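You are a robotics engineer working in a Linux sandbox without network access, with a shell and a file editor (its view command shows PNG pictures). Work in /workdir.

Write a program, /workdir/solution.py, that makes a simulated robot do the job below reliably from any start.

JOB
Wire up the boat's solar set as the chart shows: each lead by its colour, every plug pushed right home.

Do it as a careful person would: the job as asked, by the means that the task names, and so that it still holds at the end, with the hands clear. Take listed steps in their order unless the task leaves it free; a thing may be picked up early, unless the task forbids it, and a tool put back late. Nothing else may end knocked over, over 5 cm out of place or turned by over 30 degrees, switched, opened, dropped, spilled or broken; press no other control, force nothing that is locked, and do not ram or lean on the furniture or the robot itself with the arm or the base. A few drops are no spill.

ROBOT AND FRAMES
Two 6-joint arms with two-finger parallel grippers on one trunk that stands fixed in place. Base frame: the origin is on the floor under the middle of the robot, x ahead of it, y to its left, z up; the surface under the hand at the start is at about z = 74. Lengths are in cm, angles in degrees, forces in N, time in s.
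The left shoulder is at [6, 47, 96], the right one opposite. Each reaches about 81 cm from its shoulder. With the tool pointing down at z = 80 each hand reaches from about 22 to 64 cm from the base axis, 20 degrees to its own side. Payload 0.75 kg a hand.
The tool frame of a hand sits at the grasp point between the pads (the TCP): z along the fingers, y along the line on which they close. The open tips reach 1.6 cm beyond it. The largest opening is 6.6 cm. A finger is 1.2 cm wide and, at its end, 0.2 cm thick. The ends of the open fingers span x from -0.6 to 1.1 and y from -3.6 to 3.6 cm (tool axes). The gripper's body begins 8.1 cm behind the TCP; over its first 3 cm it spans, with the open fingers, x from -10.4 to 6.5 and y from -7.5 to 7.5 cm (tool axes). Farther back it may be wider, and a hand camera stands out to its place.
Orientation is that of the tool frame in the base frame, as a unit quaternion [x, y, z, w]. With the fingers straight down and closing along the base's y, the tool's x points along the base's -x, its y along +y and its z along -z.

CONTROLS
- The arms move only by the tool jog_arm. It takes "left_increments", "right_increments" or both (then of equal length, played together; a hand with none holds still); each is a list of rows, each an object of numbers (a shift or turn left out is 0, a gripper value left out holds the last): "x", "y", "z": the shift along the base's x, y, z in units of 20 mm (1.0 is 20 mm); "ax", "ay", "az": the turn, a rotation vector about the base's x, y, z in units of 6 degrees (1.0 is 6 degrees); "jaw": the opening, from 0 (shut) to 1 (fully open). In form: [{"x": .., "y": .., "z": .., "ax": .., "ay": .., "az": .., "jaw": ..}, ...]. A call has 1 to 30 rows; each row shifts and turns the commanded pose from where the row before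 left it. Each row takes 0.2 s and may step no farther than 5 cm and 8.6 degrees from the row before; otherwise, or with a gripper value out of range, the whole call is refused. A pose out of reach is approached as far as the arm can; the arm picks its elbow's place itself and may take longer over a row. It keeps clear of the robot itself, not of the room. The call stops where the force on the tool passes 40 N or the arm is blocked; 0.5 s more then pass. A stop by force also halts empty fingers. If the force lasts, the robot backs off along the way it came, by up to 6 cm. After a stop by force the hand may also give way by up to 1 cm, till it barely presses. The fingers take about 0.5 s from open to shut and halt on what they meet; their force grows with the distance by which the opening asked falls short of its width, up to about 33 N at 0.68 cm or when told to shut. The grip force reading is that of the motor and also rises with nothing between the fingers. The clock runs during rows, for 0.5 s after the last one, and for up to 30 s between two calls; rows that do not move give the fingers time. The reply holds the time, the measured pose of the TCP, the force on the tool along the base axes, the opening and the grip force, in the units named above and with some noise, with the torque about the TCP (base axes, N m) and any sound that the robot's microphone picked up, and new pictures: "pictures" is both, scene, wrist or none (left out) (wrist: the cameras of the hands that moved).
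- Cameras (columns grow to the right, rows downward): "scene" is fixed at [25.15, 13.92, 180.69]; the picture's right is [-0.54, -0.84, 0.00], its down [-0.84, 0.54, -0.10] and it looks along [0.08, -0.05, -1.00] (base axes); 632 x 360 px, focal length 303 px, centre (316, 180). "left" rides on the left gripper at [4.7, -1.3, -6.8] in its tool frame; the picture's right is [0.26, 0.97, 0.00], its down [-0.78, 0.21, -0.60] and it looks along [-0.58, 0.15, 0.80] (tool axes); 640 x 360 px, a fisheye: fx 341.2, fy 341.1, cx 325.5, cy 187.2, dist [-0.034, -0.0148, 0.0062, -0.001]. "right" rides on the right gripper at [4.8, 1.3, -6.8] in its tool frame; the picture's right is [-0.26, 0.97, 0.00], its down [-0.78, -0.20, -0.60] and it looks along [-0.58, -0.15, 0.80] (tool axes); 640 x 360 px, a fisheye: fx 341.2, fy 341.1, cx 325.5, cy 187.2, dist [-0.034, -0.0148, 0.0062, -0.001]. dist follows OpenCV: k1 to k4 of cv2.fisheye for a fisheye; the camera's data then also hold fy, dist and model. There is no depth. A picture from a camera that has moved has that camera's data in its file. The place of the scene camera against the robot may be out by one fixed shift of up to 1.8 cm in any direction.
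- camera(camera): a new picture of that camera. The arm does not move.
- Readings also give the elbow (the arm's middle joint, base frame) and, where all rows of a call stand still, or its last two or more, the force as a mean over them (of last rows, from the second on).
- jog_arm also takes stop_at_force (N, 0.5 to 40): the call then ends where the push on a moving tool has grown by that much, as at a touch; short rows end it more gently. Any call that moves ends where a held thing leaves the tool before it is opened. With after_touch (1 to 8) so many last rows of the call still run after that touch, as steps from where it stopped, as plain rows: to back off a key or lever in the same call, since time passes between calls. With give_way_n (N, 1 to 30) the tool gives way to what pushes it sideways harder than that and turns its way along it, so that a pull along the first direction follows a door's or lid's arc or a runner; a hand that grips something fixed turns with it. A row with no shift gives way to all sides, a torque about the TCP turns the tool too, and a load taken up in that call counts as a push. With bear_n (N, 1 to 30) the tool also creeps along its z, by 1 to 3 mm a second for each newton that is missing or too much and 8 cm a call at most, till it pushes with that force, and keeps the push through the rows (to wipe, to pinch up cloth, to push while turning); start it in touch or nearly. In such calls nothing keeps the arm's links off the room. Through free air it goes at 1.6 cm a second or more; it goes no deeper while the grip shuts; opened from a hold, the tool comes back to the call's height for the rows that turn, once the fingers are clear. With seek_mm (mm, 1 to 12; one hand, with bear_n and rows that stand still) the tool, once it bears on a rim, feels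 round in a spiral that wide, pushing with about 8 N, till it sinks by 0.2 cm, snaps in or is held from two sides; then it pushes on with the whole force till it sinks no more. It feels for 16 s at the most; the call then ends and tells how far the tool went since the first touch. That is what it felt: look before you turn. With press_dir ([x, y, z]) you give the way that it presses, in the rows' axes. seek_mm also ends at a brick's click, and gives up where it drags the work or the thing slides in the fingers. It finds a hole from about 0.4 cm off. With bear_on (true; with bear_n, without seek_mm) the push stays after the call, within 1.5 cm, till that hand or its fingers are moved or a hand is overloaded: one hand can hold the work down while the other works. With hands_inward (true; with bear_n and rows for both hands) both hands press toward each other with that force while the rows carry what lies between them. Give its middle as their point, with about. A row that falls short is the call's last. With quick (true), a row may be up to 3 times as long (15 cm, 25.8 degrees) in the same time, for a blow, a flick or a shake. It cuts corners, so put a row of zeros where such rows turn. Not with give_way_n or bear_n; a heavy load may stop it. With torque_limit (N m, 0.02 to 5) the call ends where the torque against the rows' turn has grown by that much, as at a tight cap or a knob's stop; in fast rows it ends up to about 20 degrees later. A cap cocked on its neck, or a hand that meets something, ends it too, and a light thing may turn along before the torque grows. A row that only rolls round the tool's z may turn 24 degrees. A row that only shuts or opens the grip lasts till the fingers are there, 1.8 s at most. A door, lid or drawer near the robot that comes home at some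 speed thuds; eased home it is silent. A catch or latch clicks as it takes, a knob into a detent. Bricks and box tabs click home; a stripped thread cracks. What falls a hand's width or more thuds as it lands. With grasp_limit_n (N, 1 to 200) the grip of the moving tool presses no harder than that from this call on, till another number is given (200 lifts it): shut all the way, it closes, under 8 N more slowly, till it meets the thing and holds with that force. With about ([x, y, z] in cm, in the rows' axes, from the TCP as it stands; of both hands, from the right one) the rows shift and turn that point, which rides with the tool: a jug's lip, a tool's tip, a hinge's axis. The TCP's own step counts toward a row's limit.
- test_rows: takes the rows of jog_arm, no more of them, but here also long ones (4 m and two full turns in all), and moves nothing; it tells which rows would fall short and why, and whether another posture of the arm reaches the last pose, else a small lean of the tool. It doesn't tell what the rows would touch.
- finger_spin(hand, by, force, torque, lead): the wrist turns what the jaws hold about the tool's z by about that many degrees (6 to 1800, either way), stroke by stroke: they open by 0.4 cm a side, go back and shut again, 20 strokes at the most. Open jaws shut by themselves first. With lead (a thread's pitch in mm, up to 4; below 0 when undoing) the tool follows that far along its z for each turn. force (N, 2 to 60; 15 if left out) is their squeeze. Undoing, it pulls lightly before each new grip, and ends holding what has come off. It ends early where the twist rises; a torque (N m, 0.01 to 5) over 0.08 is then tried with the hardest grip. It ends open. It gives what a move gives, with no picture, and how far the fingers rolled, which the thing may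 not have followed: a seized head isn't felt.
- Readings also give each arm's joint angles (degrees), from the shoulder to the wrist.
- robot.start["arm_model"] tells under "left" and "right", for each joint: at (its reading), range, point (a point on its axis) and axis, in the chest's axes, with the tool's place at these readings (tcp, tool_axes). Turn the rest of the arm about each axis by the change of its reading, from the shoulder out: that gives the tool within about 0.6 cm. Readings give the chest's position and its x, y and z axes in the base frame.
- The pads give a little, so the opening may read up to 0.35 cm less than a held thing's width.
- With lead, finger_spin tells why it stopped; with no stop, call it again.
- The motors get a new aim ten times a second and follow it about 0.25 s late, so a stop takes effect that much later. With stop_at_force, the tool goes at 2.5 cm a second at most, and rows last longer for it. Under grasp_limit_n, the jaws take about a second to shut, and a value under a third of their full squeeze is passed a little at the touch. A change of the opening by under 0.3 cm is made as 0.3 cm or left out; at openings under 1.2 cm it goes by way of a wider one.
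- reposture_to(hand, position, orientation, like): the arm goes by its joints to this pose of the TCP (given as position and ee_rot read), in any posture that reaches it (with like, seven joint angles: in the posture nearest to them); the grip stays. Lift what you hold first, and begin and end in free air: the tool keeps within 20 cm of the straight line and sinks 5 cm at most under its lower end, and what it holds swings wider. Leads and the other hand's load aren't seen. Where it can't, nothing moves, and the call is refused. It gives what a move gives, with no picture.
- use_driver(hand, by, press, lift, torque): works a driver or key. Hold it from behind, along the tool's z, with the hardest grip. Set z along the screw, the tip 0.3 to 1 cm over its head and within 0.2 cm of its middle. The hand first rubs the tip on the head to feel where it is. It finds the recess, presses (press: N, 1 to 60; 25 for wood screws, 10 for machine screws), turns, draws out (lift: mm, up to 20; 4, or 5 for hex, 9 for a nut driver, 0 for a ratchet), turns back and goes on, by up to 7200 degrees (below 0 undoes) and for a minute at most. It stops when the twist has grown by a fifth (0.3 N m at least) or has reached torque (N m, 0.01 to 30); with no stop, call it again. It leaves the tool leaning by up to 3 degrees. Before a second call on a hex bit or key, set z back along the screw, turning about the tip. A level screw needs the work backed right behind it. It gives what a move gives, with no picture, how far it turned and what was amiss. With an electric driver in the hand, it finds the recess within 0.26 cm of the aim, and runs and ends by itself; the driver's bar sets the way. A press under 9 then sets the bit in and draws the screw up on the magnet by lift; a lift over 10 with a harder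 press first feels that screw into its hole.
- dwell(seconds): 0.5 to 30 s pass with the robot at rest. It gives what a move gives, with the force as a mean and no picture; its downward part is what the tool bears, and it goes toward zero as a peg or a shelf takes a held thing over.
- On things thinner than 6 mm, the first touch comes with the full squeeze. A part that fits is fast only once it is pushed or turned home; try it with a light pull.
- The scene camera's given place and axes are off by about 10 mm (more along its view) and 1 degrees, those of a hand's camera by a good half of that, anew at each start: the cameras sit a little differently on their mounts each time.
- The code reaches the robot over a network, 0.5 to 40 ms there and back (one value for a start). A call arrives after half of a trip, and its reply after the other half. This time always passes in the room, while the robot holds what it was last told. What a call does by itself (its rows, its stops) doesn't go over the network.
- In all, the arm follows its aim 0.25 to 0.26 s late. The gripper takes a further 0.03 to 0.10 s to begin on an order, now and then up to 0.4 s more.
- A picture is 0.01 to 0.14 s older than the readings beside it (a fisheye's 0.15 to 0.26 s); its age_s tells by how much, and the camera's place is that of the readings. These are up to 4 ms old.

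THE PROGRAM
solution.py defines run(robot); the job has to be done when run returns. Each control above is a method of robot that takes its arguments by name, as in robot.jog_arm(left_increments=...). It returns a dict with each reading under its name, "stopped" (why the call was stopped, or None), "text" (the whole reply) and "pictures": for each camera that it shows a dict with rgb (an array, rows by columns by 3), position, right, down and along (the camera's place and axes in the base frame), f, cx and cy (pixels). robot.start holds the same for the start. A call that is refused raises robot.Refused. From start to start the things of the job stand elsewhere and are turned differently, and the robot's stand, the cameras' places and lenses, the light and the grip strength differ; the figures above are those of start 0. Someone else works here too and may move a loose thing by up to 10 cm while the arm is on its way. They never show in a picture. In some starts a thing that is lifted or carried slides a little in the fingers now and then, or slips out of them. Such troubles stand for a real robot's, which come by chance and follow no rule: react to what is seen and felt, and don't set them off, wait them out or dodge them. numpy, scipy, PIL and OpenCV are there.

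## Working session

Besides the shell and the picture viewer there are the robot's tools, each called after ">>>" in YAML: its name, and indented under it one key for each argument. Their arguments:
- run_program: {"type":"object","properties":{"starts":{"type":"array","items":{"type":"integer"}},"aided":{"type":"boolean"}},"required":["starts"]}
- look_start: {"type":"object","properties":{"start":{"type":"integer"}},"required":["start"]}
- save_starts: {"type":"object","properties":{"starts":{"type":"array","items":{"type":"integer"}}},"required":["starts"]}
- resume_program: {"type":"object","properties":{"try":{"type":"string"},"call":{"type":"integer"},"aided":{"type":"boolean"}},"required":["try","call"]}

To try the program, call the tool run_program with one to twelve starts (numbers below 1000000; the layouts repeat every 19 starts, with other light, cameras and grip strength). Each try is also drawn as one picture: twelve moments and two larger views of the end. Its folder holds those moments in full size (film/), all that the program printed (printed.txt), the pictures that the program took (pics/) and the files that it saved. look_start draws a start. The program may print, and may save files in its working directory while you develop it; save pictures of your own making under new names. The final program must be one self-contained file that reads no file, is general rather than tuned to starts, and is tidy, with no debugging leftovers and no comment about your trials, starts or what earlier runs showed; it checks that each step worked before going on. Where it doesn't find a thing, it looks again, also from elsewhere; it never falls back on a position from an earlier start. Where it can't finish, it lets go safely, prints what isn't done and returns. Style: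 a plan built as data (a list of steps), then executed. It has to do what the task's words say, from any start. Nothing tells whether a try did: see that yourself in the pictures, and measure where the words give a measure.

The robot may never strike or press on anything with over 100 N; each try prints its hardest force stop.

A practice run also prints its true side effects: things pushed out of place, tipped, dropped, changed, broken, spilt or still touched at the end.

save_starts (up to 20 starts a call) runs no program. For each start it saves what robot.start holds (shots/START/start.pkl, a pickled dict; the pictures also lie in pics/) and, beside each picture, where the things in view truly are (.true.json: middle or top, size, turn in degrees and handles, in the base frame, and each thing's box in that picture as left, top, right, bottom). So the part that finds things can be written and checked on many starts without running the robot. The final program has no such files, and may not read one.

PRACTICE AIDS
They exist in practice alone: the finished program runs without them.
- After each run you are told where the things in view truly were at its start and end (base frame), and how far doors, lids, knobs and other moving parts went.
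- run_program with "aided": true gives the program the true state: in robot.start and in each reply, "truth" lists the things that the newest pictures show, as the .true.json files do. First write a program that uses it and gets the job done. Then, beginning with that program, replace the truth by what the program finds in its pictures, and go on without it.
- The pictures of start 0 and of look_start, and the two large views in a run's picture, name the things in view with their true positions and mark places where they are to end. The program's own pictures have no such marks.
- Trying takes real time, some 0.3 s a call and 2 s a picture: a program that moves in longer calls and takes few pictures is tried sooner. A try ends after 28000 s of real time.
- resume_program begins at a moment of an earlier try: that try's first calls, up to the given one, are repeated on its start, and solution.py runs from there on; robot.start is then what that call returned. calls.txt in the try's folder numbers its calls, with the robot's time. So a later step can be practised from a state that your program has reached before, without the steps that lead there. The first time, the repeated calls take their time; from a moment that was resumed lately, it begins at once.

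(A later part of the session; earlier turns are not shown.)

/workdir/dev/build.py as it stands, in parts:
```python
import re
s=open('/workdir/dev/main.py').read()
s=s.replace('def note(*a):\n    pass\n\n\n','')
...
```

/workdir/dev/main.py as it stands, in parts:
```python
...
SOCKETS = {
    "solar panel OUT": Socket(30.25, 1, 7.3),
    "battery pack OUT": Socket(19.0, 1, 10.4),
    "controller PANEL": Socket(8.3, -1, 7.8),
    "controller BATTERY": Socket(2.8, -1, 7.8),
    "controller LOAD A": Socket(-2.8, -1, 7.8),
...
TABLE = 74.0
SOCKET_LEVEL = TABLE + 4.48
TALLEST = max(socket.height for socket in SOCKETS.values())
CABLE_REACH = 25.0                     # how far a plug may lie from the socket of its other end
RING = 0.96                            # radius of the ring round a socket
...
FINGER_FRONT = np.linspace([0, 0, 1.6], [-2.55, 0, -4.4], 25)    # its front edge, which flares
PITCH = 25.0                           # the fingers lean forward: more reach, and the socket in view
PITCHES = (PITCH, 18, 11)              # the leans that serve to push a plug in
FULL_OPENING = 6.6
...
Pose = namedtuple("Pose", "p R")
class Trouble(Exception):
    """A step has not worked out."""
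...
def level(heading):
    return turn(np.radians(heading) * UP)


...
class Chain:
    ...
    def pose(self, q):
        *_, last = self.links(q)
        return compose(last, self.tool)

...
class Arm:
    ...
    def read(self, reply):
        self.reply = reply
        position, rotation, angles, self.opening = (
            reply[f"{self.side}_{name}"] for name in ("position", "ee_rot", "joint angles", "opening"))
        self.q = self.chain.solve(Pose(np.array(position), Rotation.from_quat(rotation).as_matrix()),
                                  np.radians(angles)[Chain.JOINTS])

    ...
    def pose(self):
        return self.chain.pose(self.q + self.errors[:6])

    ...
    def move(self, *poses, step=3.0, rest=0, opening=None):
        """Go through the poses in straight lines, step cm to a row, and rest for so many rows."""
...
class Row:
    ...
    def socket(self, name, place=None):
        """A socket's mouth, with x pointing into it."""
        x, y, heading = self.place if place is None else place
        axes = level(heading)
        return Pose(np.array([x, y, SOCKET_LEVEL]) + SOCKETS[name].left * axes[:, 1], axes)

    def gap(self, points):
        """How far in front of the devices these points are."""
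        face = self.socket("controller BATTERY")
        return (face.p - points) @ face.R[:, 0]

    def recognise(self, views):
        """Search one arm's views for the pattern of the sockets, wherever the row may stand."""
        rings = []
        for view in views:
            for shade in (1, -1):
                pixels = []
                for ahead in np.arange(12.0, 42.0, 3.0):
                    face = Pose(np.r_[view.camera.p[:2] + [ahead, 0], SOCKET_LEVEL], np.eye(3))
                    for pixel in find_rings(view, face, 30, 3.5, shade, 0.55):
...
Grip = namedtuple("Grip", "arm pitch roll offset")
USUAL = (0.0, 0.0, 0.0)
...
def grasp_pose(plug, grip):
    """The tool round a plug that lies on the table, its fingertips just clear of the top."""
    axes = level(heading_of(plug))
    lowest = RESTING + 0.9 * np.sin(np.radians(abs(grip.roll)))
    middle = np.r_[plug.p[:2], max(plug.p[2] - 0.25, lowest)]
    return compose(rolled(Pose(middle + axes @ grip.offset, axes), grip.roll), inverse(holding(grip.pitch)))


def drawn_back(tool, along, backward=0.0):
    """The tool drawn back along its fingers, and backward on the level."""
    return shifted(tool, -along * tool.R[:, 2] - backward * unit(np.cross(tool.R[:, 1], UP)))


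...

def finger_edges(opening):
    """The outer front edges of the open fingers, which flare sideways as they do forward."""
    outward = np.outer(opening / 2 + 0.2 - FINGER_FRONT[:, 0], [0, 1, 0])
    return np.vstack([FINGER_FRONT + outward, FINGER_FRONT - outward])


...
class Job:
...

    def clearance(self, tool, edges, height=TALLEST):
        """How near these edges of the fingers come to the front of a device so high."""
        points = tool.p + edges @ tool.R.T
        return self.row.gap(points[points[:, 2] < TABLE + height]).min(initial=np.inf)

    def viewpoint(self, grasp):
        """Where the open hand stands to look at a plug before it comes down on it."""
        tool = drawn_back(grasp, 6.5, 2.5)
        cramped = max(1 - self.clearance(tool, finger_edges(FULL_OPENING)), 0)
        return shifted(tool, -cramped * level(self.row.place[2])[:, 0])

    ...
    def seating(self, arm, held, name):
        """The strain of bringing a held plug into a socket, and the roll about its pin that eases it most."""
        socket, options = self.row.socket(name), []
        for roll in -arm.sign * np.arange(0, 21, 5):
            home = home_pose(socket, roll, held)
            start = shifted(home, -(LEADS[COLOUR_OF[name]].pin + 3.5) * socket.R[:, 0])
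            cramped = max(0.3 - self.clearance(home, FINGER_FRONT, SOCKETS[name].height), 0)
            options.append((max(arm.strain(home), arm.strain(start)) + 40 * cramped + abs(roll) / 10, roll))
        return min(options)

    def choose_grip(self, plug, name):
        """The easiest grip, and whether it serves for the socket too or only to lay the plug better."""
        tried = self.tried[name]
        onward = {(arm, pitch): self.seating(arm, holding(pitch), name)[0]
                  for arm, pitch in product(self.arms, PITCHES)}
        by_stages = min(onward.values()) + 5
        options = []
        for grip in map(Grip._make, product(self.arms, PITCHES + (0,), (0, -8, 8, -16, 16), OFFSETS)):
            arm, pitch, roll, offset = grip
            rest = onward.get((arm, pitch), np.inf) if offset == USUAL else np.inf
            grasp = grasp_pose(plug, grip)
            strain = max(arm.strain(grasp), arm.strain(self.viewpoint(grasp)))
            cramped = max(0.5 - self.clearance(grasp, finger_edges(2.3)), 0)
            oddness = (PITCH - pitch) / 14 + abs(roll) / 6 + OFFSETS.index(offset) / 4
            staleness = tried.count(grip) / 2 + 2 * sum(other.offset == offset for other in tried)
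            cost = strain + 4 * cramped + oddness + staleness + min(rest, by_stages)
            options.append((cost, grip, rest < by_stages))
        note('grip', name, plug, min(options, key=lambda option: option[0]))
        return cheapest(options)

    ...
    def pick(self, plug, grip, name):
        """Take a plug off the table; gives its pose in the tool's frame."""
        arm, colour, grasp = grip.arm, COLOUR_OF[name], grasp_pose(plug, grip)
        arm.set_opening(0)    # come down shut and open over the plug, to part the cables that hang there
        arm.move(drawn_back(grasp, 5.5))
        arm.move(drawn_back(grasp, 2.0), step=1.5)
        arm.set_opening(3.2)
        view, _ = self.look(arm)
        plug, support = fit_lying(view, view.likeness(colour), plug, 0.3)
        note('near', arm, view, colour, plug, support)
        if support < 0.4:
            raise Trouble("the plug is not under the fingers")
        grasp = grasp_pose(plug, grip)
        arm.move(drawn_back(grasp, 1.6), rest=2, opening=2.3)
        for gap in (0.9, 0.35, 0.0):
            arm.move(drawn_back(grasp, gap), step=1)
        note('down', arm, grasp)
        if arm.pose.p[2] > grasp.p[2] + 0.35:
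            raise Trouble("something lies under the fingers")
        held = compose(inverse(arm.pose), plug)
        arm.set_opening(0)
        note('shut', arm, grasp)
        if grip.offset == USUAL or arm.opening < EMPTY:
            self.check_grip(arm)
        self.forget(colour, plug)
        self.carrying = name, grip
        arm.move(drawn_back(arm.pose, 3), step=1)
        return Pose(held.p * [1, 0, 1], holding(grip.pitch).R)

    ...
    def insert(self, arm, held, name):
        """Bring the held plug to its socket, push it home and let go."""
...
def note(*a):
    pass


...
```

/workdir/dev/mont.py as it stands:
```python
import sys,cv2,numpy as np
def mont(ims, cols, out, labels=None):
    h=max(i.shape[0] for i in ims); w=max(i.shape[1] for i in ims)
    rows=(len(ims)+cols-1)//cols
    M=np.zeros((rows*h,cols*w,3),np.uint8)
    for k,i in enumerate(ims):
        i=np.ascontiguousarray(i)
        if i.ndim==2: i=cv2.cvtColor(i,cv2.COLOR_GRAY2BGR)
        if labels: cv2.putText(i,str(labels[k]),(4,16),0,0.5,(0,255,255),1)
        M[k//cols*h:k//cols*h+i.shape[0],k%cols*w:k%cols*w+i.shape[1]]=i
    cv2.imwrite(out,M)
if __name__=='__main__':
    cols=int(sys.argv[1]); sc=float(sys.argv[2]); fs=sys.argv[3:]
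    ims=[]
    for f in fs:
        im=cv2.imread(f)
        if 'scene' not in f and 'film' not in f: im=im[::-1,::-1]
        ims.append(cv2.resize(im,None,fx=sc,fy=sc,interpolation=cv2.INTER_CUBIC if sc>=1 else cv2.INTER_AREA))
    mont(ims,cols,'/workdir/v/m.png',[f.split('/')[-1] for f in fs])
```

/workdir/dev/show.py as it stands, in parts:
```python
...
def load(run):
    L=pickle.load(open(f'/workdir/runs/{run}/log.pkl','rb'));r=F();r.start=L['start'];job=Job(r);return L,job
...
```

>>> run_program:
  starts: [46,65,101,102,103,104,105,106,107,108,109,110]
  aided: true

```text
start 46: the program ran to its end; ended at 597 s after 522 calls; force stops 1, the hardest at 42 N; side effects: none; picture: runs/020_start46/film.png
truly, at the start (base frame, cm): yellow lead middle [37.0, 32.3, 74.4]; yellow plug middle [48.1, 36.9, 74.7], turned -83.0 degrees; yellow plug middle [48.9, 30.2, 74.7], turned -86.0 degrees; red lead middle [32.9, 21.1, 74.4]; red plug middle [44.1, 22.7, 74.7], turned -102.0 degrees; red plug middle [44.2, 15.7, 74.7], turned -99.0 degrees; green lead middle [32.6, -1.4, 74.3]; green plug middle [41.1, 7.1, 74.7], turned -63.0 degrees; green plug middle [44.5, 0.7, 74.7], turned -63.0 degrees; blue lead middle [30.1, -21.5, 74.3]; blue plug middle [39.3, -13.8, 74.7], turned -66.0 degrees; blue plug middle [42.1, -20.4, 74.7], turned -68.0 degrees; grey lead middle [30.2, -23.5, 74.5]; grey plug middle [43.2, -25.8, 74.8], turned -109.0 degrees; grey plug middle [39.7, -32.3, 74.7], turned -119.0 degrees
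truly, at the end (base frame, cm): yellow lead middle [43.0, 24.3, 76.0]; yellow plug middle [53.5, 35.5, 78.5], turned -90.0 degrees; yellow plug middle [53.5, 13.5, 78.5], turned -89.0 degrees; red lead middle [42.5, 16.2, 76.0]; red plug middle [53.5, 24.2, 78.5], turned -90.0 degrees; red plug middle [53.5, 8.0, 78.5], turned -90.0 degrees; green lead middle [42.4, -5.0, 76.1]; green plug middle [53.5, 2.4, 78.5], turned -90.0 degrees; green plug middle [53.5, -11.8, 78.5], turned -90.0 degrees; blue lead middle [42.5, -11.8, 76.1]; blue plug middle [53.5, -3.1, 78.5], turned -90.0 degrees; blue plug middle [53.5, -20.8, 78.5], turned -90.0 degrees; grey lead middle [42.3, -31.7, 76.1]; grey plug middle [54.5, -26.4, 78.5], turned -90.0 degrees; grey plug middle [54.5, -36.5, 78.5], turned -90.0 degrees
339 connect controller PANEL: stopped in row 1 (left hand): the force on the tool passed its limit at 42 N (the readings are from after the stop); the commanded pose is now the measured one
calls 522 filled 10 row [54.33  6.16  1.13]

start 65: the program ran to its end; ended at 590 s after 525 calls; force stops 1, the hardest at 42 N; side effects: none; picture: runs/020_start65/film.png
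truly, at the start (base frame, cm): yellow lead middle [37.0, 32.3, 74.4]; yellow plug middle [48.1, 36.9, 74.7], turned -83.0 degrees; yellow plug middle [48.9, 30.2, 74.7], turned -86.0 degrees; red lead middle [32.9, 21.2, 74.4]; red plug middle [44.1, 22.7, 74.7], turned -102.0 degrees; red plug middle [44.2, 15.7, 74.7], turned -99.0 degrees; green lead middle [32.6, -1.4, 74.3]; green plug middle [41.1, 7.1, 74.7], turned -63.0 degrees; green plug middle [44.5, 0.7, 74.7], turned -63.0 degrees; blue lead middle [30.1, -21.5, 74.3]; blue plug middle [39.3, -13.8, 74.7], turned -66.0 degrees; blue plug middle [42.1, -20.4, 74.7], turned -68.0 degrees; grey lead middle [30.2, -23.5, 74.5]; grey plug middle [43.2, -25.8, 74.8], turned -109.0 degrees; grey plug middle [39.7, -32.3, 74.7], turned -119.0 degrees
truly, at the end (base frame, cm): yellow lead middle [43.0, 24.3, 76.0]; yellow plug middle [53.5, 35.4, 78.5], turned -89.0 degrees; yellow plug middle [53.5, 13.5, 78.5], turned -89.0 degrees; red lead middle [42.4, 16.2, 76.0]; red plug middle [53.5, 24.2, 78.5], turned -90.0 degrees; red plug middle [53.5, 8.0, 78.5], turned -89.0 degrees; green lead middle [42.4, -5.0, 76.1]; green plug middle [53.5, 2.4, 78.5], turned -91.0 degrees; green plug middle [53.5, -11.8, 78.5], turned -90.0 degrees; blue lead middle [42.5, -11.7, 76.1]; blue plug middle [53.5, -3.1, 78.5], turned -90.0 degrees; blue plug middle [53.5, -20.8, 78.5], turned -90.0 degrees; grey lead middle [42.3, -31.7, 76.1]; grey plug middle [54.5, -26.4, 78.5], turned -90.0 degrees; grey plug middle [54.5, -36.5, 78.5], turned -90.0 degrees
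342 connect controller PANEL: stopped in row 2 (left hand): the force on the tool passed its limit at 42 N (the readings are from after the stop); the commanded pose is now the measured one
calls 525 filled 10 row [54.31  6.08  1.15]

start 101: the program ran to its end; ended at 558 s after 503 calls; force stops 0; side effects: none; picture: runs/020_start101/film.png
truly, at the start (base frame, cm): yellow lead middle [29.4, 28.4, 74.3]; yellow plug middle [40.1, 33.9, 74.7], turned -80.0 degrees; yellow plug middle [41.4, 26.8, 74.7], turned -80.0 degrees; red lead middle [37.4, 26.1, 74.4]; red plug middle [48.8, 22.8, 74.7], turned -120.0 degrees; red plug middle [45.2, 16.6, 74.7], turned -120.0 degrees; green lead middle [31.9, 3.0, 74.3]; green plug middle [42.4, 9.0, 74.7], turned -78.0 degrees; green plug middle [43.9, 2.0, 74.7], turned -78.0 degrees; blue lead middle [36.1, -12.5, 74.3]; blue plug middle [48.0, -13.9, 74.7], turned -114.0 degrees; blue plug middle [45.1, -20.5, 74.7], turned -114.0 degrees; grey lead middle [29.4, -36.3, 74.3]; grey plug middle [39.7, -28.4, 74.7], turned -69.0 degrees; grey plug middle [42.3, -35.1, 74.7], turned -69.0 degrees
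truly, at the end (base frame, cm): yellow lead middle [43.0, 24.4, 75.9]; yellow plug middle [53.5, 35.5, 78.5], turned -90.0 degrees; yellow plug middle [53.4, 13.5, 78.4], turned -90.0 degrees; red lead middle [42.4, 16.7, 76.2]; red plug middle [53.5, 24.2, 78.5], turned -90.0 degrees; red plug middle [53.5, 8.0, 78.5], turned -90.0 degrees; green lead middle [42.4, -5.0, 76.1]; green plug middle [53.5, 2.4, 78.5], turned -90.0 degrees; green plug middle [53.5, -11.8, 78.5], turned -90.0 degrees; blue lead middle [42.5, -12.0, 76.1]; blue plug middle [53.5, -3.1, 78.5], turned -90.0 degrees; blue plug middle [53.5, -20.8, 78.5], turned -90.0 degrees; grey lead middle [42.3, -31.2, 76.1]; grey plug middle [54.5, -26.4, 78.5], turned -90.0 degrees; grey plug middle [54.5, -36.5, 78.5], turned -90.0 degrees
calls 503 filled 10 row [54.76  5.47  0.3 ]

start 102: the program ran to its end; ended at 597 s after 518 calls; force stops 0; side effects: none; picture: runs/020_start102/film.png
truly, at the start (base frame, cm): yellow lead middle [40.6, 47.1, 74.3]; yellow plug middle [52.2, 44.1, 74.7], turned -122.0 degrees; yellow plug middle [48.4, 38.0, 74.7], turned -122.0 degrees; red lead middle [36.0, 12.1, 74.3]; red plug middle [45.4, 19.5, 74.7], turned -68.0 degrees; red plug middle [48.1, 12.9, 74.7], turned -75.0 degrees; green lead middle [31.2, 0.0, 74.3]; green plug middle [41.1, 3.6, 74.7], turned -92.0 degrees; green plug middle [44.2, -3.1, 74.7], turned -93.0 degrees; blue lead middle [25.4, -14.7, 74.3]; blue plug middle [35.2, -7.7, 74.7], turned -72.0 degrees; blue plug middle [37.4, -14.6, 74.7], turned -72.0 degrees; grey lead middle [32.0, -20.4, 74.3]; grey plug middle [45.0, -21.8, 74.7], turned -112.0 degrees; grey plug middle [42.2, -28.5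, 74.7], turned -112.0 degrees
truly, at the end (base frame, cm): yellow lead middle [42.9, 24.4, 76.2]; yellow plug middle [53.5, 35.5, 78.5], turned -89.0 degrees; yellow plug middle [53.5, 13.5, 78.5], turned -90.0 degrees; red lead middle [42.5, 16.2, 76.0]; red plug middle [53.5, 24.2, 78.5], turned -90.0 degrees; red plug middle [53.5, 8.0, 78.5], turned -90.0 degrees; green lead middle [42.3, -4.8, 76.1]; green plug middle [53.5, 2.4, 78.5], turned -90.0 degrees; green plug middle [53.5, -11.8, 78.5], turned -90.0 degrees; blue lead middle [42.6, -12.0, 76.1]; blue plug middle [53.5, -3.1, 78.5], turned -90.0 degrees; blue plug middle [53.5, -20.8, 78.5], turned -90.0 degrees; grey lead middle [42.3, -31.6, 76.1]; grey plug middle [54.5, -26.4, 78.5], turned -91.0 degrees; grey plug middle [54.5, -36.5, 78.5], turned -90.0 degrees
229 connect controller LOAD B: the plug is not under the fingers
calls 518 filled 10 row [54.69  5.3   0.35]

start 103: the program ran to its end; ended at 593 s after 518 calls; force stops 0; side effects: none; picture: runs/020_start103/film.png
truly, at the start (base frame, cm): yellow lead middle [37.0, 32.3, 74.4]; yellow plug middle [48.1, 36.9, 74.7], turned -83.0 degrees; yellow plug middle [48.9, 30.2, 74.7], turned -86.0 degrees; red lead middle [32.9, 21.1, 74.4]; red plug middle [44.1, 22.7, 74.7], turned -102.0 degrees; red plug middle [44.2, 15.7, 74.7], turned -99.0 degrees; green lead middle [32.6, -1.4, 74.3]; green plug middle [41.1, 7.1, 74.7], turned -63.0 degrees; green plug middle [44.5, 0.7, 74.7], turned -63.0 degrees; blue lead middle [30.1, -21.5, 74.3]; blue plug middle [39.3, -13.8, 74.7], turned -66.0 degrees; blue plug middle [42.1, -20.4, 74.7], turned -68.0 degrees; grey lead middle [30.2, -23.5, 74.5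]; grey plug middle [43.2, -25.8, 74.8], turned -109.0 degrees; grey plug middle [39.7, -32.3, 74.7], turned -119.0 degrees
truly, at the end (base frame, cm): yellow lead middle [43.0, 24.3, 76.0]; yellow plug middle [53.5, 35.5, 78.5], turned -89.0 degrees; yellow plug middle [53.5, 13.5, 78.5], turned -90.0 degrees; red lead middle [42.4, 16.2, 76.1]; red plug middle [53.5, 24.2, 78.5], turned -90.0 degrees; red plug middle [53.5, 8.0, 78.5], turned -90.0 degrees; green lead middle [42.3, -5.0, 76.1]; green plug middle [53.5, 2.4, 78.5], turned -90.0 degrees; green plug middle [53.5, -11.8, 78.5], turned -90.0 degrees; blue lead middle [42.5, -11.8, 76.1]; blue plug middle [53.5, -3.1, 78.5], turned -90.0 degrees; blue plug middle [53.5, -20.8, 78.5], turned -90.0 degrees; grey lead middle [42.3, -31.6, 76.1]; grey plug middle [54.5, -26.4, 78.5], turned -90.0 degrees; grey plug middle [54.5, -36.5, 78.5], turned -90.0 degrees
calls 518 filled 10 row [54.26  6.1   1.2 ]

start 104: the program ran to its end; ended at 578 s after 505 calls; force stops 0; side effects: none; picture: runs/020_start104/film.png
truly, at the start (base frame, cm): yellow lead middle [35.9, 44.3, 74.3]; yellow plug middle [47.9, 44.0, 74.7], turned -109.0 degrees; yellow plug middle [45.6, 37.2, 74.7], turned -109.0 degrees; red lead middle [34.9, 21.5, 74.3]; red plug middle [46.9, 22.4, 74.7], turned -103.0 degrees; red plug middle [45.2, 15.4, 74.7], turned -103.0 degrees; green lead middle [38.4, 3.5, 74.3]; green plug middle [50.2, 5.7, 74.7], turned -97.0 degrees; green plug middle [49.3, -1.4, 74.7], turned -97.0 degrees; blue lead middle [30.4, -7.0, 74.3]; blue plug middle [42.4, -6.2, 74.7], turned -103.0 degrees; blue plug middle [40.7, -13.2, 74.7], turned -103.0 degrees; grey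 lead middle [34.4, -22.4, 74.3]; grey plug middle [46.7, -26.5, 74.7], turned -125.0 degrees; grey plug middle [42.6, -32.4, 74.7], turned -125.0 degrees
truly, at the end (base frame, cm): yellow lead middle [43.0, 29.4, 76.2]; yellow plug middle [53.5, 40.5, 78.5], turned -90.0 degrees; yellow plug middle [53.5, 18.5, 78.5], turned -90.0 degrees; red lead middle [42.4, 20.9, 76.0]; red plug middle [53.5, 29.2, 78.5], turned -90.0 degrees; red plug middle [53.5, 13.0, 78.5], turned -90.0 degrees; green lead middle [42.4, -0.2, 76.0]; green plug middle [53.5, 7.4, 78.5], turned -90.0 degrees; green plug middle [53.5, -6.8, 78.5], turned -91.0 degrees; blue lead middle [42.5, -7.0, 76.2]; blue plug middle [53.5, 1.9, 78.5], turned -90.0 degrees; blue plug middle [53.5, -15.8, 78.5], turned -90.0 degrees; grey lead middle [42.3, -26.2, 76.1]; grey plug middle [54.5, -21.4, 78.5], turned -90.0 degrees; grey plug middle [54.5, -31.5, 78.5], turned -90.0 degrees
calls 505 filled 10 row [55.26 10.17 -0.08]

start 105: the program ran to its end; ended at 572 s after 508 calls; force stops 0; side effects: none; picture: runs/020_start105/film.png
truly, at the start (base frame, cm): yellow lead middle [28.5, 34.8, 74.3]; yellow plug middle [39.5, 39.6, 74.7], turned -84.0 degrees; yellow plug middle [40.3, 32.5, 74.7], turned -84.0 degrees; red lead middle [29.1, 19.4, 74.3]; red plug middle [40.6, 22.6, 74.7], turned -92.0 degrees; red plug middle [40.4, 15.4, 74.7], turned -92.0 degrees; green lead middle [32.5, 1.9, 74.3]; green plug middle [40.7, 10.7, 74.7], turned -61.0 degrees; green plug middle [44.2, 4.4, 74.7], turned -61.0 degrees; blue lead middle [33.9, -18.0, 74.3]; blue plug middle [44.8, -12.8, 74.7], turned -82.0 degrees; blue plug middle [45.8, -19.9, 74.7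], turned -82.0 degrees; grey lead middle [34.3, -39.2, 74.3]; grey plug middle [44.4, -30.9, 74.7], turned -67.0 degrees; grey plug middle [47.2, -37.6, 74.7], turned -67.0 degrees
truly, at the end (base frame, cm): yellow lead middle [42.9, 24.4, 76.2]; yellow plug middle [53.5, 35.5, 78.5], turned -90.0 degrees; yellow plug middle [53.5, 13.5, 78.5], turned -90.0 degrees; red lead middle [42.4, 15.9, 76.0]; red plug middle [53.5, 24.2, 78.5], turned -90.0 degrees; red plug middle [53.5, 8.0, 78.5], turned -89.0 degrees; green lead middle [42.4, -5.0, 76.1]; green plug middle [53.5, 2.4, 78.5], turned -90.0 degrees; green plug middle [53.5, -11.8, 78.5], turned -90.0 degrees; blue lead middle [42.5, -11.8, 76.1]; blue plug middle [53.5, -3.1, 78.5], turned -90.0 degrees; blue plug middle [53.5, -20.8, 78.5], turned -90.0 degrees; grey lead middle [42.3, -31.2, 76.1]; grey plug middle [54.5, -26.4, 78.5], turned -90.0 degrees; grey plug middle [54.5, -36.5, 78.5], turned -90.0 degrees
calls 508 filled 10 row [54.88  4.79 -0.51]

start 106: the program ran to its end; ended at 575 s after 504 calls; force stops 0; side effects: none; picture: runs/020_start106/film.png
truly, at the start (base frame, cm): yellow lead middle [27.5, 24.8, 74.3]; yellow plug middle [35.9, 33.4, 74.7], turned -62.0 degrees; yellow plug middle [39.3, 27.1, 74.7], turned -62.0 degrees; red lead middle [38.1, 13.9, 74.3]; red plug middle [49.8, 11.3, 74.7], turned -120.0 degrees; red plug middle [46.2, 5.0, 74.7], turned -120.0 degrees; green lead middle [35.2, -7.5, 74.3]; green plug middle [45.3, -1.1, 74.7], turned -75.0 degrees; green plug middle [47.2, -8.0, 74.7], turned -75.0 degrees; blue lead middle [35.2, -17.2, 74.4]; blue plug middle [46.6, -13.3, 74.8], turned -85.0 degrees; blue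 plug middle [46.7, -20.4, 74.7], turned -90.0 degrees; grey lead middle [27.5, -37.4, 74.3]; grey plug middle [39.6, -32.6, 74.7], turned -84.0 degrees; grey plug middle [40.3, -39.7, 74.7], turned -84.0 degrees
truly, at the end (base frame, cm): yellow lead middle [43.0, 19.4, 76.2]; yellow plug middle [53.5, 30.5, 78.5], turned -90.0 degrees; yellow plug middle [53.5, 8.5, 78.5], turned -90.0 degrees; red lead middle [42.4, 11.0, 76.1]; red plug middle [53.5, 19.2, 78.5], turned -90.0 degrees; red plug middle [53.5, 3.0, 78.5], turned -90.0 degrees; green lead middle [42.3, -9.5, 76.2]; green plug middle [53.5, -2.6, 78.5], turned -90.0 degrees; green plug middle [53.5, -16.8, 78.5], turned -90.0 degrees; blue lead middle [42.5, -17.2, 76.1]; blue plug middle [53.5, -8.1, 78.5], turned -90.0 degrees; blue plug middle [53.5, -25.8, 78.5], turned -90.0 degrees; grey lead middle [42.3, -36.7, 76.1]; grey plug middle [54.5, -31.4, 78.5], turned -91.0 degrees; grey plug middle [54.5, -41.5, 78.5], turned -90.0 degrees
calls 504 filled 10 row [55.17  0.42  0.33]

start 107: the program ran to its end; ended at 583 s after 504 calls; force stops 0; side effects: none; picture: runs/020_start107/film.png
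truly, at the start (base frame, cm): yellow lead middle [32.5, 33.0, 74.3]; yellow plug middle [44.5, 33.6, 74.7], turned -105.0 degrees; yellow plug middle [42.6, 26.6, 74.7], turned -105.0 degrees; red lead middle [32.8, 1.2, 74.4]; red plug middle [44.2, 4.7, 74.7], turned -90.0 degrees; red plug middle [44.3, -2.5, 74.7], turned -90.0 degrees; green lead middle [36.2, -2.2, 74.3]; green plug middle [48.0, 0.7, 74.7], turned -94.0 degrees; green plug middle [47.2, -6.5, 74.7], turned -92.0 degrees; blue lead middle [35.2, -18.1, 74.3]; blue plug middle [47.0, -19.8, 74.7], turned -116.0 degrees; blue plug middle [43.9, -26.3, 74.7], turned -116.0 degrees; grey lead middle [32.6, -42.2, 74.3]; grey plug middle [42.5, -33.8, 74.7], turned -65.0 degrees; grey plug middle [45.5, -40.3, 74.7], turned -65.0 degrees
truly, at the end (base frame, cm): yellow lead middle [43.0, 19.4, 75.9]; yellow plug middle [53.5, 30.5, 78.5], turned -89.0 degrees; yellow plug middle [53.5, 8.5, 78.5], turned -90.0 degrees; red lead middle [42.4, 11.2, 76.2]; red plug middle [53.5, 19.2, 78.5], turned -90.0 degrees; red plug middle [53.5, 3.0, 78.5], turned -90.0 degrees; green lead middle [42.3, -9.4, 76.2]; green plug middle [53.5, -2.6, 78.5], turned -90.0 degrees; green plug middle [53.5, -16.8, 78.5], turned -90.0 degrees; blue lead middle [42.5, -16.8, 76.1]; blue plug middle [53.5, -8.1, 78.5], turned -91.0 degrees; blue plug middle [53.5, -25.8, 78.5], turned -90.0 degrees; grey lead middle [42.3, -36.2, 76.1]; grey plug middle [54.5, -31.4, 78.5], turned -90.0 degrees; grey plug middle [54.5, -41.5, 78.5], turned -90.0 degrees
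calls 504 filled 10 row [55.21  0.64  0.45]

start 108: the program ran to its end; ended at 606 s after 517 calls; force stops 0; side effects: none; picture: runs/020_start108/film.png
truly, at the start (base frame, cm): yellow lead middle [25.1, 19.4, 74.4]; yellow plug middle [33.2, 28.4, 74.7], turned -61.0 degrees; yellow plug middle [36.7, 22.2, 74.8], turned -60.0 degrees; red lead middle [26.5, 13.7, 74.5]; red plug middle [38.0, 17.3, 74.7], turned -89.0 degrees; red plug middle [38.1, 10.2, 74.8], turned -90.0 degrees; green lead middle [30.0, 3.2, 74.3]; green plug middle [41.7, 0.3, 74.7], turned -121.0 degrees; green plug middle [38.0, -5.8, 74.7], turned -121.0 degrees; blue lead middle [30.5, -25.9, 74.4]; blue plug middle [41.8, -22.3, 74.7], turned -87.0 degrees; blue plug middle [42.1, -29.5, 74.7], turned -89.0 degrees; grey lead middle [29.7, -33.8, 74.4]; grey plug middle [43.3, -36.7, 74.7], turned -114.0 degrees; grey plug middle [38.6, -41.3, 74.7], turned -112.0 degrees
truly, at the end (base frame, cm): yellow lead middle [38.0, 19.4, 76.0]; yellow plug middle [48.5, 30.5, 78.5], turned -89.0 degrees; yellow plug middle [48.5, 8.5, 78.5], turned -90.0 degrees; red lead middle [37.4, 11.1, 76.1]; red plug middle [48.5, 19.2, 78.5], turned -90.0 degrees; red plug middle [48.5, 3.0, 78.5], turned -90.0 degrees; green lead middle [37.4, -9.9, 76.1]; green plug middle [48.5, -2.6, 78.5], turned -89.0 degrees; green plug middle [48.5, -16.8, 78.5], turned -91.0 degrees; blue lead middle [37.6, -18.0, 76.3]; blue plug middle [48.5, -8.1, 78.5], turned -90.0 degrees; blue plug middle [48.5, -25.8, 78.5], turned -90.0 degrees; grey lead middle [37.9, -33.6, 76.2]; grey plug middle [49.5, -31.4, 78.5], turned -90.0 degrees; grey plug middle [49.5, -41.5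, 78.5], turned -90.0 degrees
calls 517 filled 10 row [49.89  0.46  0.37]

start 109: the program ran to its end; ended at 582 s after 515 calls; force stops 0; side effects: none; picture: runs/020_start109/film.png
truly, at the start (base frame, cm): yellow lead middle [33.6, 31.9, 74.3]; yellow plug middle [45.3, 34.4, 74.7], turned -96.0 degrees; yellow plug middle [44.6, 27.2, 74.7], turned -96.0 degrees; red lead middle [34.9, 8.9, 74.3]; red plug middle [42.9, 17.8, 74.7], turned -59.0 degrees; red plug middle [46.6, 11.6, 74.7], turned -59.0 degrees; green lead middle [31.2, -6.5, 74.3]; green plug middle [42.7, -3.0, 74.7], turned -91.0 degrees; green plug middle [42.7, -10.2, 74.7], turned -91.0 degrees; blue lead middle [35.1, -23.0, 74.3]; blue plug middle [45.8, -17.7, 74.7], turned -81.0 degrees; blue plug middle [46.9, -24.8, 74.7], turned -81.0 degrees; grey lead middle [30.3, -31.0, 74.5]; grey plug middle [43.1, -33.4, 74.8], turned -115.0 degrees; grey plug middle [39.8, -39.8, 74.7], turned -117.0 degrees
truly, at the end (base frame, cm): yellow lead middle [42.9, 19.4, 76.2]; yellow plug middle [53.5, 30.5, 78.5], turned -90.0 degrees; yellow plug middle [53.5, 8.5, 78.5], turned -90.0 degrees; red lead middle [42.4, 11.0, 76.1]; red plug middle [53.5, 19.2, 78.5], turned -90.0 degrees; red plug middle [53.5, 3.0, 78.5], turned -91.0 degrees; green lead middle [42.4, -9.2, 76.2]; green plug middle [53.5, -2.6, 78.5], turned -90.0 degrees; green plug middle [53.5, -16.8, 78.5], turned -90.0 degrees; blue lead middle [42.5, -16.8, 76.2]; blue plug middle [53.5, -8.1, 78.5], turned -90.0 degrees; blue plug middle [53.4, -25.8, 78.6], turned -90.0 degrees; grey lead middle [42.3, -36.6, 76.1]; grey plug middle [54.5, -31.4, 78.5], turned -90.0 degrees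; grey plug middle [54.5, -41.5, 78.5], turned -90.0 degrees
calls 515 filled 10 row [54.74  0.85  0.65]

start 110: the program ran to its end; ended at 592 s after 509 calls; force stops 0; side effects: none; picture: runs/020_start110/film.png
truly, at the start (base frame, cm): yellow lead middle [35.2, 38.0, 74.3]; yellow plug middle [45.2, 44.7, 74.7], turned -74.0 degrees; yellow plug middle [47.2, 37.8, 74.7], turned -74.0 degrees; red lead middle [34.0, 22.5, 74.3]; red plug middle [41.9, 31.5, 74.7], turned -59.0 degrees; red plug middle [45.7, 25.3, 74.7], turned -59.0 degrees; green lead middle [35.6, 4.4, 74.4]; green plug middle [48.1, 8.3, 74.7], turned -84.0 degrees; green plug middle [46.0, -0.7, 74.7], turned -98.0 degrees; blue lead middle [36.5, -7.2, 74.3]; blue plug middle [46.4, -2.8, 74.7], turned -89.0 degrees; blue plug middle [49.4, -10.4, 74.7], turned -90.0 degrees; grey lead middle [31.7, -34.2, 74.3]; grey plug middle [41.0, -25.2, 74.7], turned -62.0 degrees; grey plug middle [44.4, -31.6, 74.7], turned -62.0 degrees
truly, at the end (base frame, cm): yellow lead middle [42.9, 29.4, 76.2]; yellow plug middle [53.5, 40.5, 78.5], turned -90.0 degrees; yellow plug middle [53.5, 18.5, 78.5], turned -90.0 degrees; red lead middle [42.5, 21.0, 76.0]; red plug middle [53.5, 29.2, 78.5], turned -90.0 degrees; red plug middle [53.5, 13.0, 78.5], turned -90.0 degrees; green lead middle [42.3, 0.1, 76.1]; green plug middle [53.5, 7.4, 78.5], turned -89.0 degrees; green plug middle [53.5, -6.8, 78.5], turned -90.0 degrees; blue lead middle [42.6, -6.7, 76.0]; blue plug middle [53.5, 1.9, 78.5], turned -89.0 degrees; blue plug middle [53.5, -15.8, 78.5], turned -90.0 degrees; grey lead middle [42.3, -26.2, 76.1]; grey plug middle [54.5, -21.4, 78.5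], turned -90.0 degrees; grey plug middle [54.5, -31.5, 78.5], turned -90.0 degrees
calls 509 filled 10 row [55.22 10.3   0.21]
```

```bash
cd /workdir; for r in 020_start46 020_start65 020_start103; do echo $r; awk '/connect .*controller PANEL.\]/{f=1} f&&!/push/{print; n++} n>13{exit}' runs/$r/notes.txt | cut -c1-150; done; awk '$1>=218 && $1<=240 || /PRINT/' runs/020_start102/notes.txt | cut -c1-150; python3 - <<'E'
import pickle
for run,a,b in (('020_start46',326,343),):
    L=pickle.load(open(f'/workdir/runs/{run}/log.pkl','rb'))
    for i in range(a,b):
        n,kw,r=L['calls'][i]
        if n=='jog_arm': print(i+1,len(kw['left_increments']),r['left_position'],r['left_force'],r['left_torque'],r['left_opening'],r['heard'] if 'heard' in r else '')
E
```

```text
020_start46
== 324 708s connect ['controller PANEL']
  324 grip [47.6 31.1] 7 l (18, 0, (0.0, 0.0, 0.0)) direct 0.5
  327 miss l sup 0.00 err [-5.32 -1.72 -0.37] yaw -28 tilt 4 (true [52.9, 32.8, 75.1] 35 -4)
  327 grip [51.7 33.8] 33 l (25.0, 0, (0.0, 0.0, 0.0)) direct 3.5
  330 hover l sup 0.75 err [-1.15  0.93 -0.05] yaw -2 tilt -0 (true [52.9, 32.8, 75.1] 35 -4)
  335 near l sup 1.00 err [-1.08  0.9  -0.09] yaw -2 tilt 0 (true [52.9, 32.8, 75.1] 36 -5)
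   !! call 339 stopped in row 1 (left hand): the force on the tool passed its limit at 42 N (the readings are from after the stop); the commanded pose
PRINT 339 connect controller PANEL: stopped in row 1 (left hand): the force on the tool passed its limit at 42 N (the readings are from after the stop
  342 grip [51.8 33.7] 33 l (25.0, -8, (0.0, 0.0, 0.0)) direct 5.6
  345 hover l sup 0.75 err [-1.05  1.02 -0.09] yaw -1 tilt 2 (true [52.9, 32.7, 75.1] 35 -6)
  350 near l sup 1.00 err [-1.02  0.98 -0.1 ] yaw -1 tilt 1 (true [52.9, 32.7, 75.1] 35 -6)
  354 down [ 0.    0.08 -0.03] [ 0.4  0.  -0. ] f [-3.5, 1.7, 2.4] op 2.3 
  355 shut [ 0.08  0.09 -0.01] [ 0.4 -0.1 -0.1] f [-2.5, 1.2, 2.4] op 1.4 
  360 held l sup 0.77 err [-0.72  0.94 -0.12] yaw 0 tilt 5 (true [50.1, 13.4, 78.2] 0 -7) [0.66 0.04 1.29] [-0.1 27.4 -0.8]
020_start65
== 327 744s connect ['controller PANEL']
  327 grip [47.5 31. ] 5 l (18, 0, (0.0, 0.0, 0.0)) direct 0.5
  330 miss l sup 0.00 err [-0.55 -5.83  0.02] yaw -14 tilt -1 (true [48.0, 36.8, 74.7] 19 0)
  330 grip [51.6 33.9] 33 l (25.0, 0, (0.0, 0.0, 0.0)) direct 3.3
  333 hover l sup 0.75 err [-1.21  0.89 -0.11] yaw -1 tilt 1 (true [52.9, 33.1, 75.1] 35 -3)
  338 near l sup 1.00 err [-1.13  0.76 -0.09] yaw -1 tilt -0 (true [52.9, 33.1, 75.1] 36 -3)
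   !! call 342 stopped in row 2 (left hand): the force on the tool passed its limit at 42 N (the readings are from after the stop); the commanded pose
PRINT 342 connect controller PANEL: stopped in row 2 (left hand): the force on the tool passed its limit at 42 N (the readings are from after the stop
  345 grip [51.7 34. ] 34 l (25.0, -8, (0.0, 0.0, 0.0)) direct 5.6
  348 hover l sup 0.69 err [-1.11  0.9  -0.03] yaw -2 tilt 0 (true [52.9, 33.0, 75.1] 36 -5)
  353 near l sup 1.00 err [-1.06  0.89 -0.04] yaw -1 tilt 0 (true [52.9, 33.0, 75.1] 36 -5)
  357 down [ 0.09  0.04 -0.1 ] [-0.  -0.2  0.4] f [-5.6, 1.2, 2.9] op 2.3 
  358 shut [ 0.15 -0.   -0.05] [-0.  -0.4  0.1] f [-3.5, -0.5, 3.1] op 1.39 
  363 held l sup 0.75 err [-0.94  0.75  0.06] yaw 1 tilt -3 (true [50.2, 13.4, 78.4] 0 -6) [ 0.54 -0.    0.78] [-0.3 33.7 -0.2]
020_start103
== 322 718s connect ['controller PANEL']
  322 grip [47.7 30.9] 5 l (18, 0, (0.0, 0.0, 0.0)) direct 0.5
  325 miss l sup 0.00 err [-5.24 -2.22 -0.38] yaw -29 tilt 1 (true [52.9, 33.1, 75.1] 34 -2)
  325 grip [51.3 33.9] 34 l (25.0, -8, (0.0, 0.0, 0.0)) direct 2.4
  327 hover l sup 0.75 err [-1.37  0.72  0.18] yaw -1 tilt -1 (true [52.9, 33.1, 75.1] 34 -2)
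  332 near l sup 0.98 err [-1.33  0.76  0.09] yaw -0 tilt -2 (true [52.9, 33.1, 75.1] 34 -2)
  336 down [-0.01 -0.09 -0.01] [-0.3  0.   0.1] f [-4.2, 2.4, 1.9] op 2.3 
  337 shut [ 0.08 -0.1  -0.04] [-0.1 -0.1  0.1] f [-3.9, -0.1, 1.0] op 1.4 
  342 held l sup 0.80 err [-0.99  0.85  0.06] yaw 2 tilt 4 (true [50.4, 13.5, 78.2] 0 -4) [0.44 0.04 1.12] [ 0.4 25.6  0.3]
  342 ring controller PANEL True [-0.    0.02 -0.01] aside 0.12 ang 0.8 roll 0 strain 0.0
  347 mouth [0.02 0.11 0.02] [ 0.3 -0.2  0.2] f [-4.6, 3.4, 2.0] op 1.4 
  356 held l sup 0.75 err [-0.92  0.87 -0.03] yaw 2 tilt 3 (true [50.5, 13.5, 78.6] 0 -4) [0.33 0.07 1.25] [ 0.4 26.8  0.6]
  356 ring controller PANEL True [-0.    0.04  0.01] aside 0.21 ang 1.3 roll 0 strain 0.0
  361 mouth [-0.13  0.08 -0.03] [ 0.2 -0.1 -0.3] f [-3.1, 3.4, 0.8] op 1.38 
  219 grip [34.8 -7.8] 19 r (25.0, 0, (0.0, 0.0, 0.0)) direct 1.9
  222 miss r sup 0.00 err [-3.15 -1.57  0.04] yaw -3 tilt -0 (true [38.0, -6.2, 74.7] 22 0)
  222 grip [37.6 -6.3] 22 r (25.0, 0, (0.0, 0.0, 0.0)) direct 1.9
  224 hover r sup 0.84 err [-0.4  -0.14  0.02] yaw -1 tilt -0 (true [38.0, -6.2, 74.7] 22 0)
  229 near r sup 0.12 err [-1.22 -1.25 -0.01] yaw -30 tilt -1 (true [37.9, -4.9, 74.7] 66 0)
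PRINT 229 connect controller LOAD B: the plug is not under the fingers
  232 grip [37.6 -6.3] 21 r (25.0, 0, (0.0, 0.0, 0.0)) direct 4.4
  234 miss r sup 0.00 err [-0.3  -1.44  0.02] yaw -45 tilt -0 (true [37.9, -4.9, 74.7] 66 0)
  234 grip [37.6 -5. ] 64 r (25.0, 0, (0.0, 0.0, 0.0)) direct 4.4
  236 hover r sup 0.92 err [-0.22 -0.14  0.01] yaw -1 tilt -0 (true [37.9, -4.9, 74.7] 66 0)
328 6 [47.55, 29.52, 83.37] [-3.0, 3.0, 1.1] [-0.04, -0.02, -0.02] 6.59 
329 3 [47.52, 29.41, 82.0] [1.0, -1.1, 0.6] [0.07, 0.02, 0.02] 6.59 
331 4 [47.48, 29.47, 81.93] [-0.5, 0.0, 1.8] [-0.02, -0.05, -0.08] 0.0 
332 2 [50.12, 31.07, 80.93] [-4.1, 0.9, 2.3] [0.04, 0.01, 0.02] 0.0 
333 3 [51.33, 31.77, 78.0] [-3.4, 2.1, 2.0] [0.03, 0.03, 0.01] 0.0 
334 4 [51.57, 31.74, 78.05] [-2.4, 0.7, 2.4] [0.06, 0.05, 0.01] 3.2 
336 3 [51.66, 31.85, 77.52] [-3.2, 2.0, 1.5] [-0.03, 0.05, 0.01] 2.3 
337 1 [51.75, 31.94, 77.07] [-8.1, 2.6, 4.8] [-0.37, -0.39, -0.24] 2.3 
338 1 [52.0, 31.89, 77.01] [-21.4, 8.4, 15.9] [-1.71, -1.8, -1.21] 2.3 
339 1 [52.16, 31.83, 77.13] [-3.9, 0.0, 4.2] [-0.57, -0.56, -0.44] 2.3 
340 1 [52.2, 31.75, 77.08] [-19.5, 8.0, 12.1] [-1.38, -1.41, -1.03] 2.3 
341 4 [52.23, 31.74, 77.11] [-20.0, 7.4, 13.2] [-1.43, -1.51, -1.07] 2.59 
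342 4 [51.17, 31.06, 80.42] [4.6, -1.1, -2.5] [-0.05, -0.08, -0.01] 2.59 
343 4 [47.12, 30.15, 83.89] [3.6, -2.4, -1.9] [0.0, -0.01, -0.05] 6.59 
```

```bash
cd /workdir; python3 - <<'E'
s=open('dev/main.py').read()
def rep(a,b,n=1):
    global s
    assert s.count(a)==n,(s.count(a),a)
    s=s.replace(a,b)
rep('''    def clearance(self, tool, edges, height=TALLEST):
        """How near these edges of the fingers come to the front of a device so high."""
        points = tool.p + edges @ tool.R.T
        return self.row.gap(points[points[:, 2] < TABLE + height]).min(initial=np.inf)

''','')
rep('''    def recognise(self, views):''','''    def clearance(self, tool, edges):
        """How near these edges of a hand come to the front of any device that stands as high as they."""
        points, axes = tool.p + edges @ tool.R.T, level(self.place[2])
        lefts, _, heights = np.array(list(SOCKETS.values())).T
        beside = np.abs(((points[:, :2] - self.place[:2]) @ axes[:2, 1])[:, None] - lefts) < 5.5
        return self.gap(points[points[:, 2] < TABLE + (heights * beside).max(1)]).min(initial=np.inf)

    def recognise(self, views):''')
rep("self.clearance(home, FINGER_FRONT, SOCKETS[name].height)","self.row.clearance(home, FINGER_FRONT)",2)
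rep("self.clearance(tool, finger_edges(FULL_OPENING))","self.row.clearance(tool, hand_edges(FULL_OPENING))")
rep("self.clearance(grasp, finger_edges(2.3))","self.row.clearance(grasp, hand_edges(2.3))")
rep("TALLEST = max(socket.height for socket in SOCKETS.values())\n","")
rep('''def finger_edges(opening):
    """The outer front edges of the open fingers, which flare sideways as they do forward."""
    outward = np.outer(opening / 2 + 0.2 - FINGER_FRONT[:, 0], [0, 1, 0])
    return np.vstack([FINGER_FRONT + outward, FINGER_FRONT - outward])
''','''def hand_edges(opening):
    """The fingers' outer front edges, which flare sideways as they do forward, and the body's sides."""
    fingers = FINGER_FRONT + np.outer(opening / 2 + 0.2 - FINGER_FRONT[:, 0], [0, 1, 0])
    edges = np.vstack([fingers, HAND_SIDE])
    return np.vstack([edges, edges * [1, -1, 1]])
''')
rep('''PITCH = 25.0  ''','''HAND_SIDE = np.linspace([-10.4, 7.5, -7.5], [4, 7.5, -7.5], 25)  # lower edge of the gripper's body
PITCH = 25.0  ''')
rep('''        for gap in (0.9, 0.35, 0.0):
            arm.move(drawn_back(grasp, gap), step=1)
        note('down', arm, grasp)
        if arm.pose.p[2] > grasp.p[2] + 0.35:
            raise Trouble("something lies under the fingers")
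''','''        for gap in (0.9, 0.35, 0.0):
            arm.move(drawn_back(grasp, gap), step=1)
            if arm.pose.p[2] > drawn_back(grasp, gap).p[2] + 0.35 + 0.2 * gap:
                raise Trouble("something is in the way of the fingers")
        note('down', arm, grasp)
''')
open('dev/main.py','w').write(s)
E
cat > dev/t_x.py <<'E'
import sys,glob,os,re
sys.path.insert(0,'/workdir/dev')
from show import *
import main
np.set_printoptions(suppress=True,precision=2,linewidth=200)
D=[];changed=[]
for run in sorted(os.path.basename(r) for r in glob.glob('/workdir/runs/020_*')):
    L,job=load(run);T=open(f'/workdir/runs/{run}/notes.txt').read().split('\n');E={e['n']:e for e in L['ev']};name=None
    for k,l in enumerate(T):
        w=l.split()
        if l.startswith('==') and 'connect' in l: name=l.split("'")[1]
        if len(w)>1 and w[1]=='down':
            n=int(w[0]);e=E[n-4];side=e['side'];dz=float(re.findall(r'\[([^\]]*)\]',l)[0].split()[2])
            z=[L['calls'][i-1][2][side+'_position'][2] for i in (n-2,n-1,n)];D.append([z[0]-z[2]+dz-0.9*.93,z[1]-z[2]+dz-0.35*.93,dz])
        if len(w)>1 and w[1]=='hover':
            e=E[int(w[0])];job.row.place=e['place'];g=T[k-1];m=re.match(r'\s*\d+ grip \[(.*?)\] (\S+) (.) \((\S+), (\S+),',g)
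            p=Pose(np.r_[np.array(m[1].split(),float),e['plug'][0][2]],level(float(m[2])));gr,d=job.choose_grip(p,name)
            new=(gr.arm.side[0],float(gr.pitch),gr.roll,gr.offset);old=(m[3],float(m[4]),int(m[5]),USUAL)
            if new!=old or not d: print(run[4:],w[0],name,'gap %.1f'%job.row.gap(p.p),m[2],old[:3],new,d,'clr %.1f'%job.row.clearance(grasp_pose(p,Grip(gr.arm,old[1],old[2],USUAL)),hand_edges(2.3)))
D=np.array(D);print(D.mean(0),D.max(0),D.min(0))
E
python3 dev/t_x.py
```

```text
start101 254 controller BATTERY gap 9.9 -29 ('l', 18.0, 0) ('l', 25.0, 0, (0.0, 0.0, 0.0)) True clr 5.1
start104 293 battery pack OUT gap 8.1 -13 ('l', 25.0, 0) ('l', 18.0, 0, (0.0, 0.0, 0.0)) True clr 6.7
start104 327 controller PANEL gap 9.3 -16 ('l', 18.0, 0) ('l', 11.0, 0, (0.0, 0.0, 0.0)) True clr 7.2
start105 74 transducer SIGNAL gap 8.5 -7 ('r', 11.0, 0) ('r', 18.0, 0, (0.0, 0.0, 0.0)) True clr 6.4
start105 329 controller PANEL gap 14.5 6 ('l', 18.0, 0) ('l', 11.0, 0, (0.0, 0.0, 0.0)) True clr 12.4
start105 366 solar panel OUT gap 14.8 69 ('l', 25.0, 0) ('l', 18.0, 0, (0.0, 0.0, 0.0)) True clr 10.1
start46 330 controller PANEL gap 2.1 33 ('l', 25.0, 0) ('l', 25.0, -8, (0.0, 0.0, 0.0)) True clr -1.7
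start65 333 controller PANEL gap 2.1 33 ('l', 25.0, 0) ('l', 25.0, -8, (0.0, 0.0, 0.0)) True clr -1.6
[0.01 0.   0.  ] [0.2  0.27 0.25] [-0.16 -0.19 -0.18]
```

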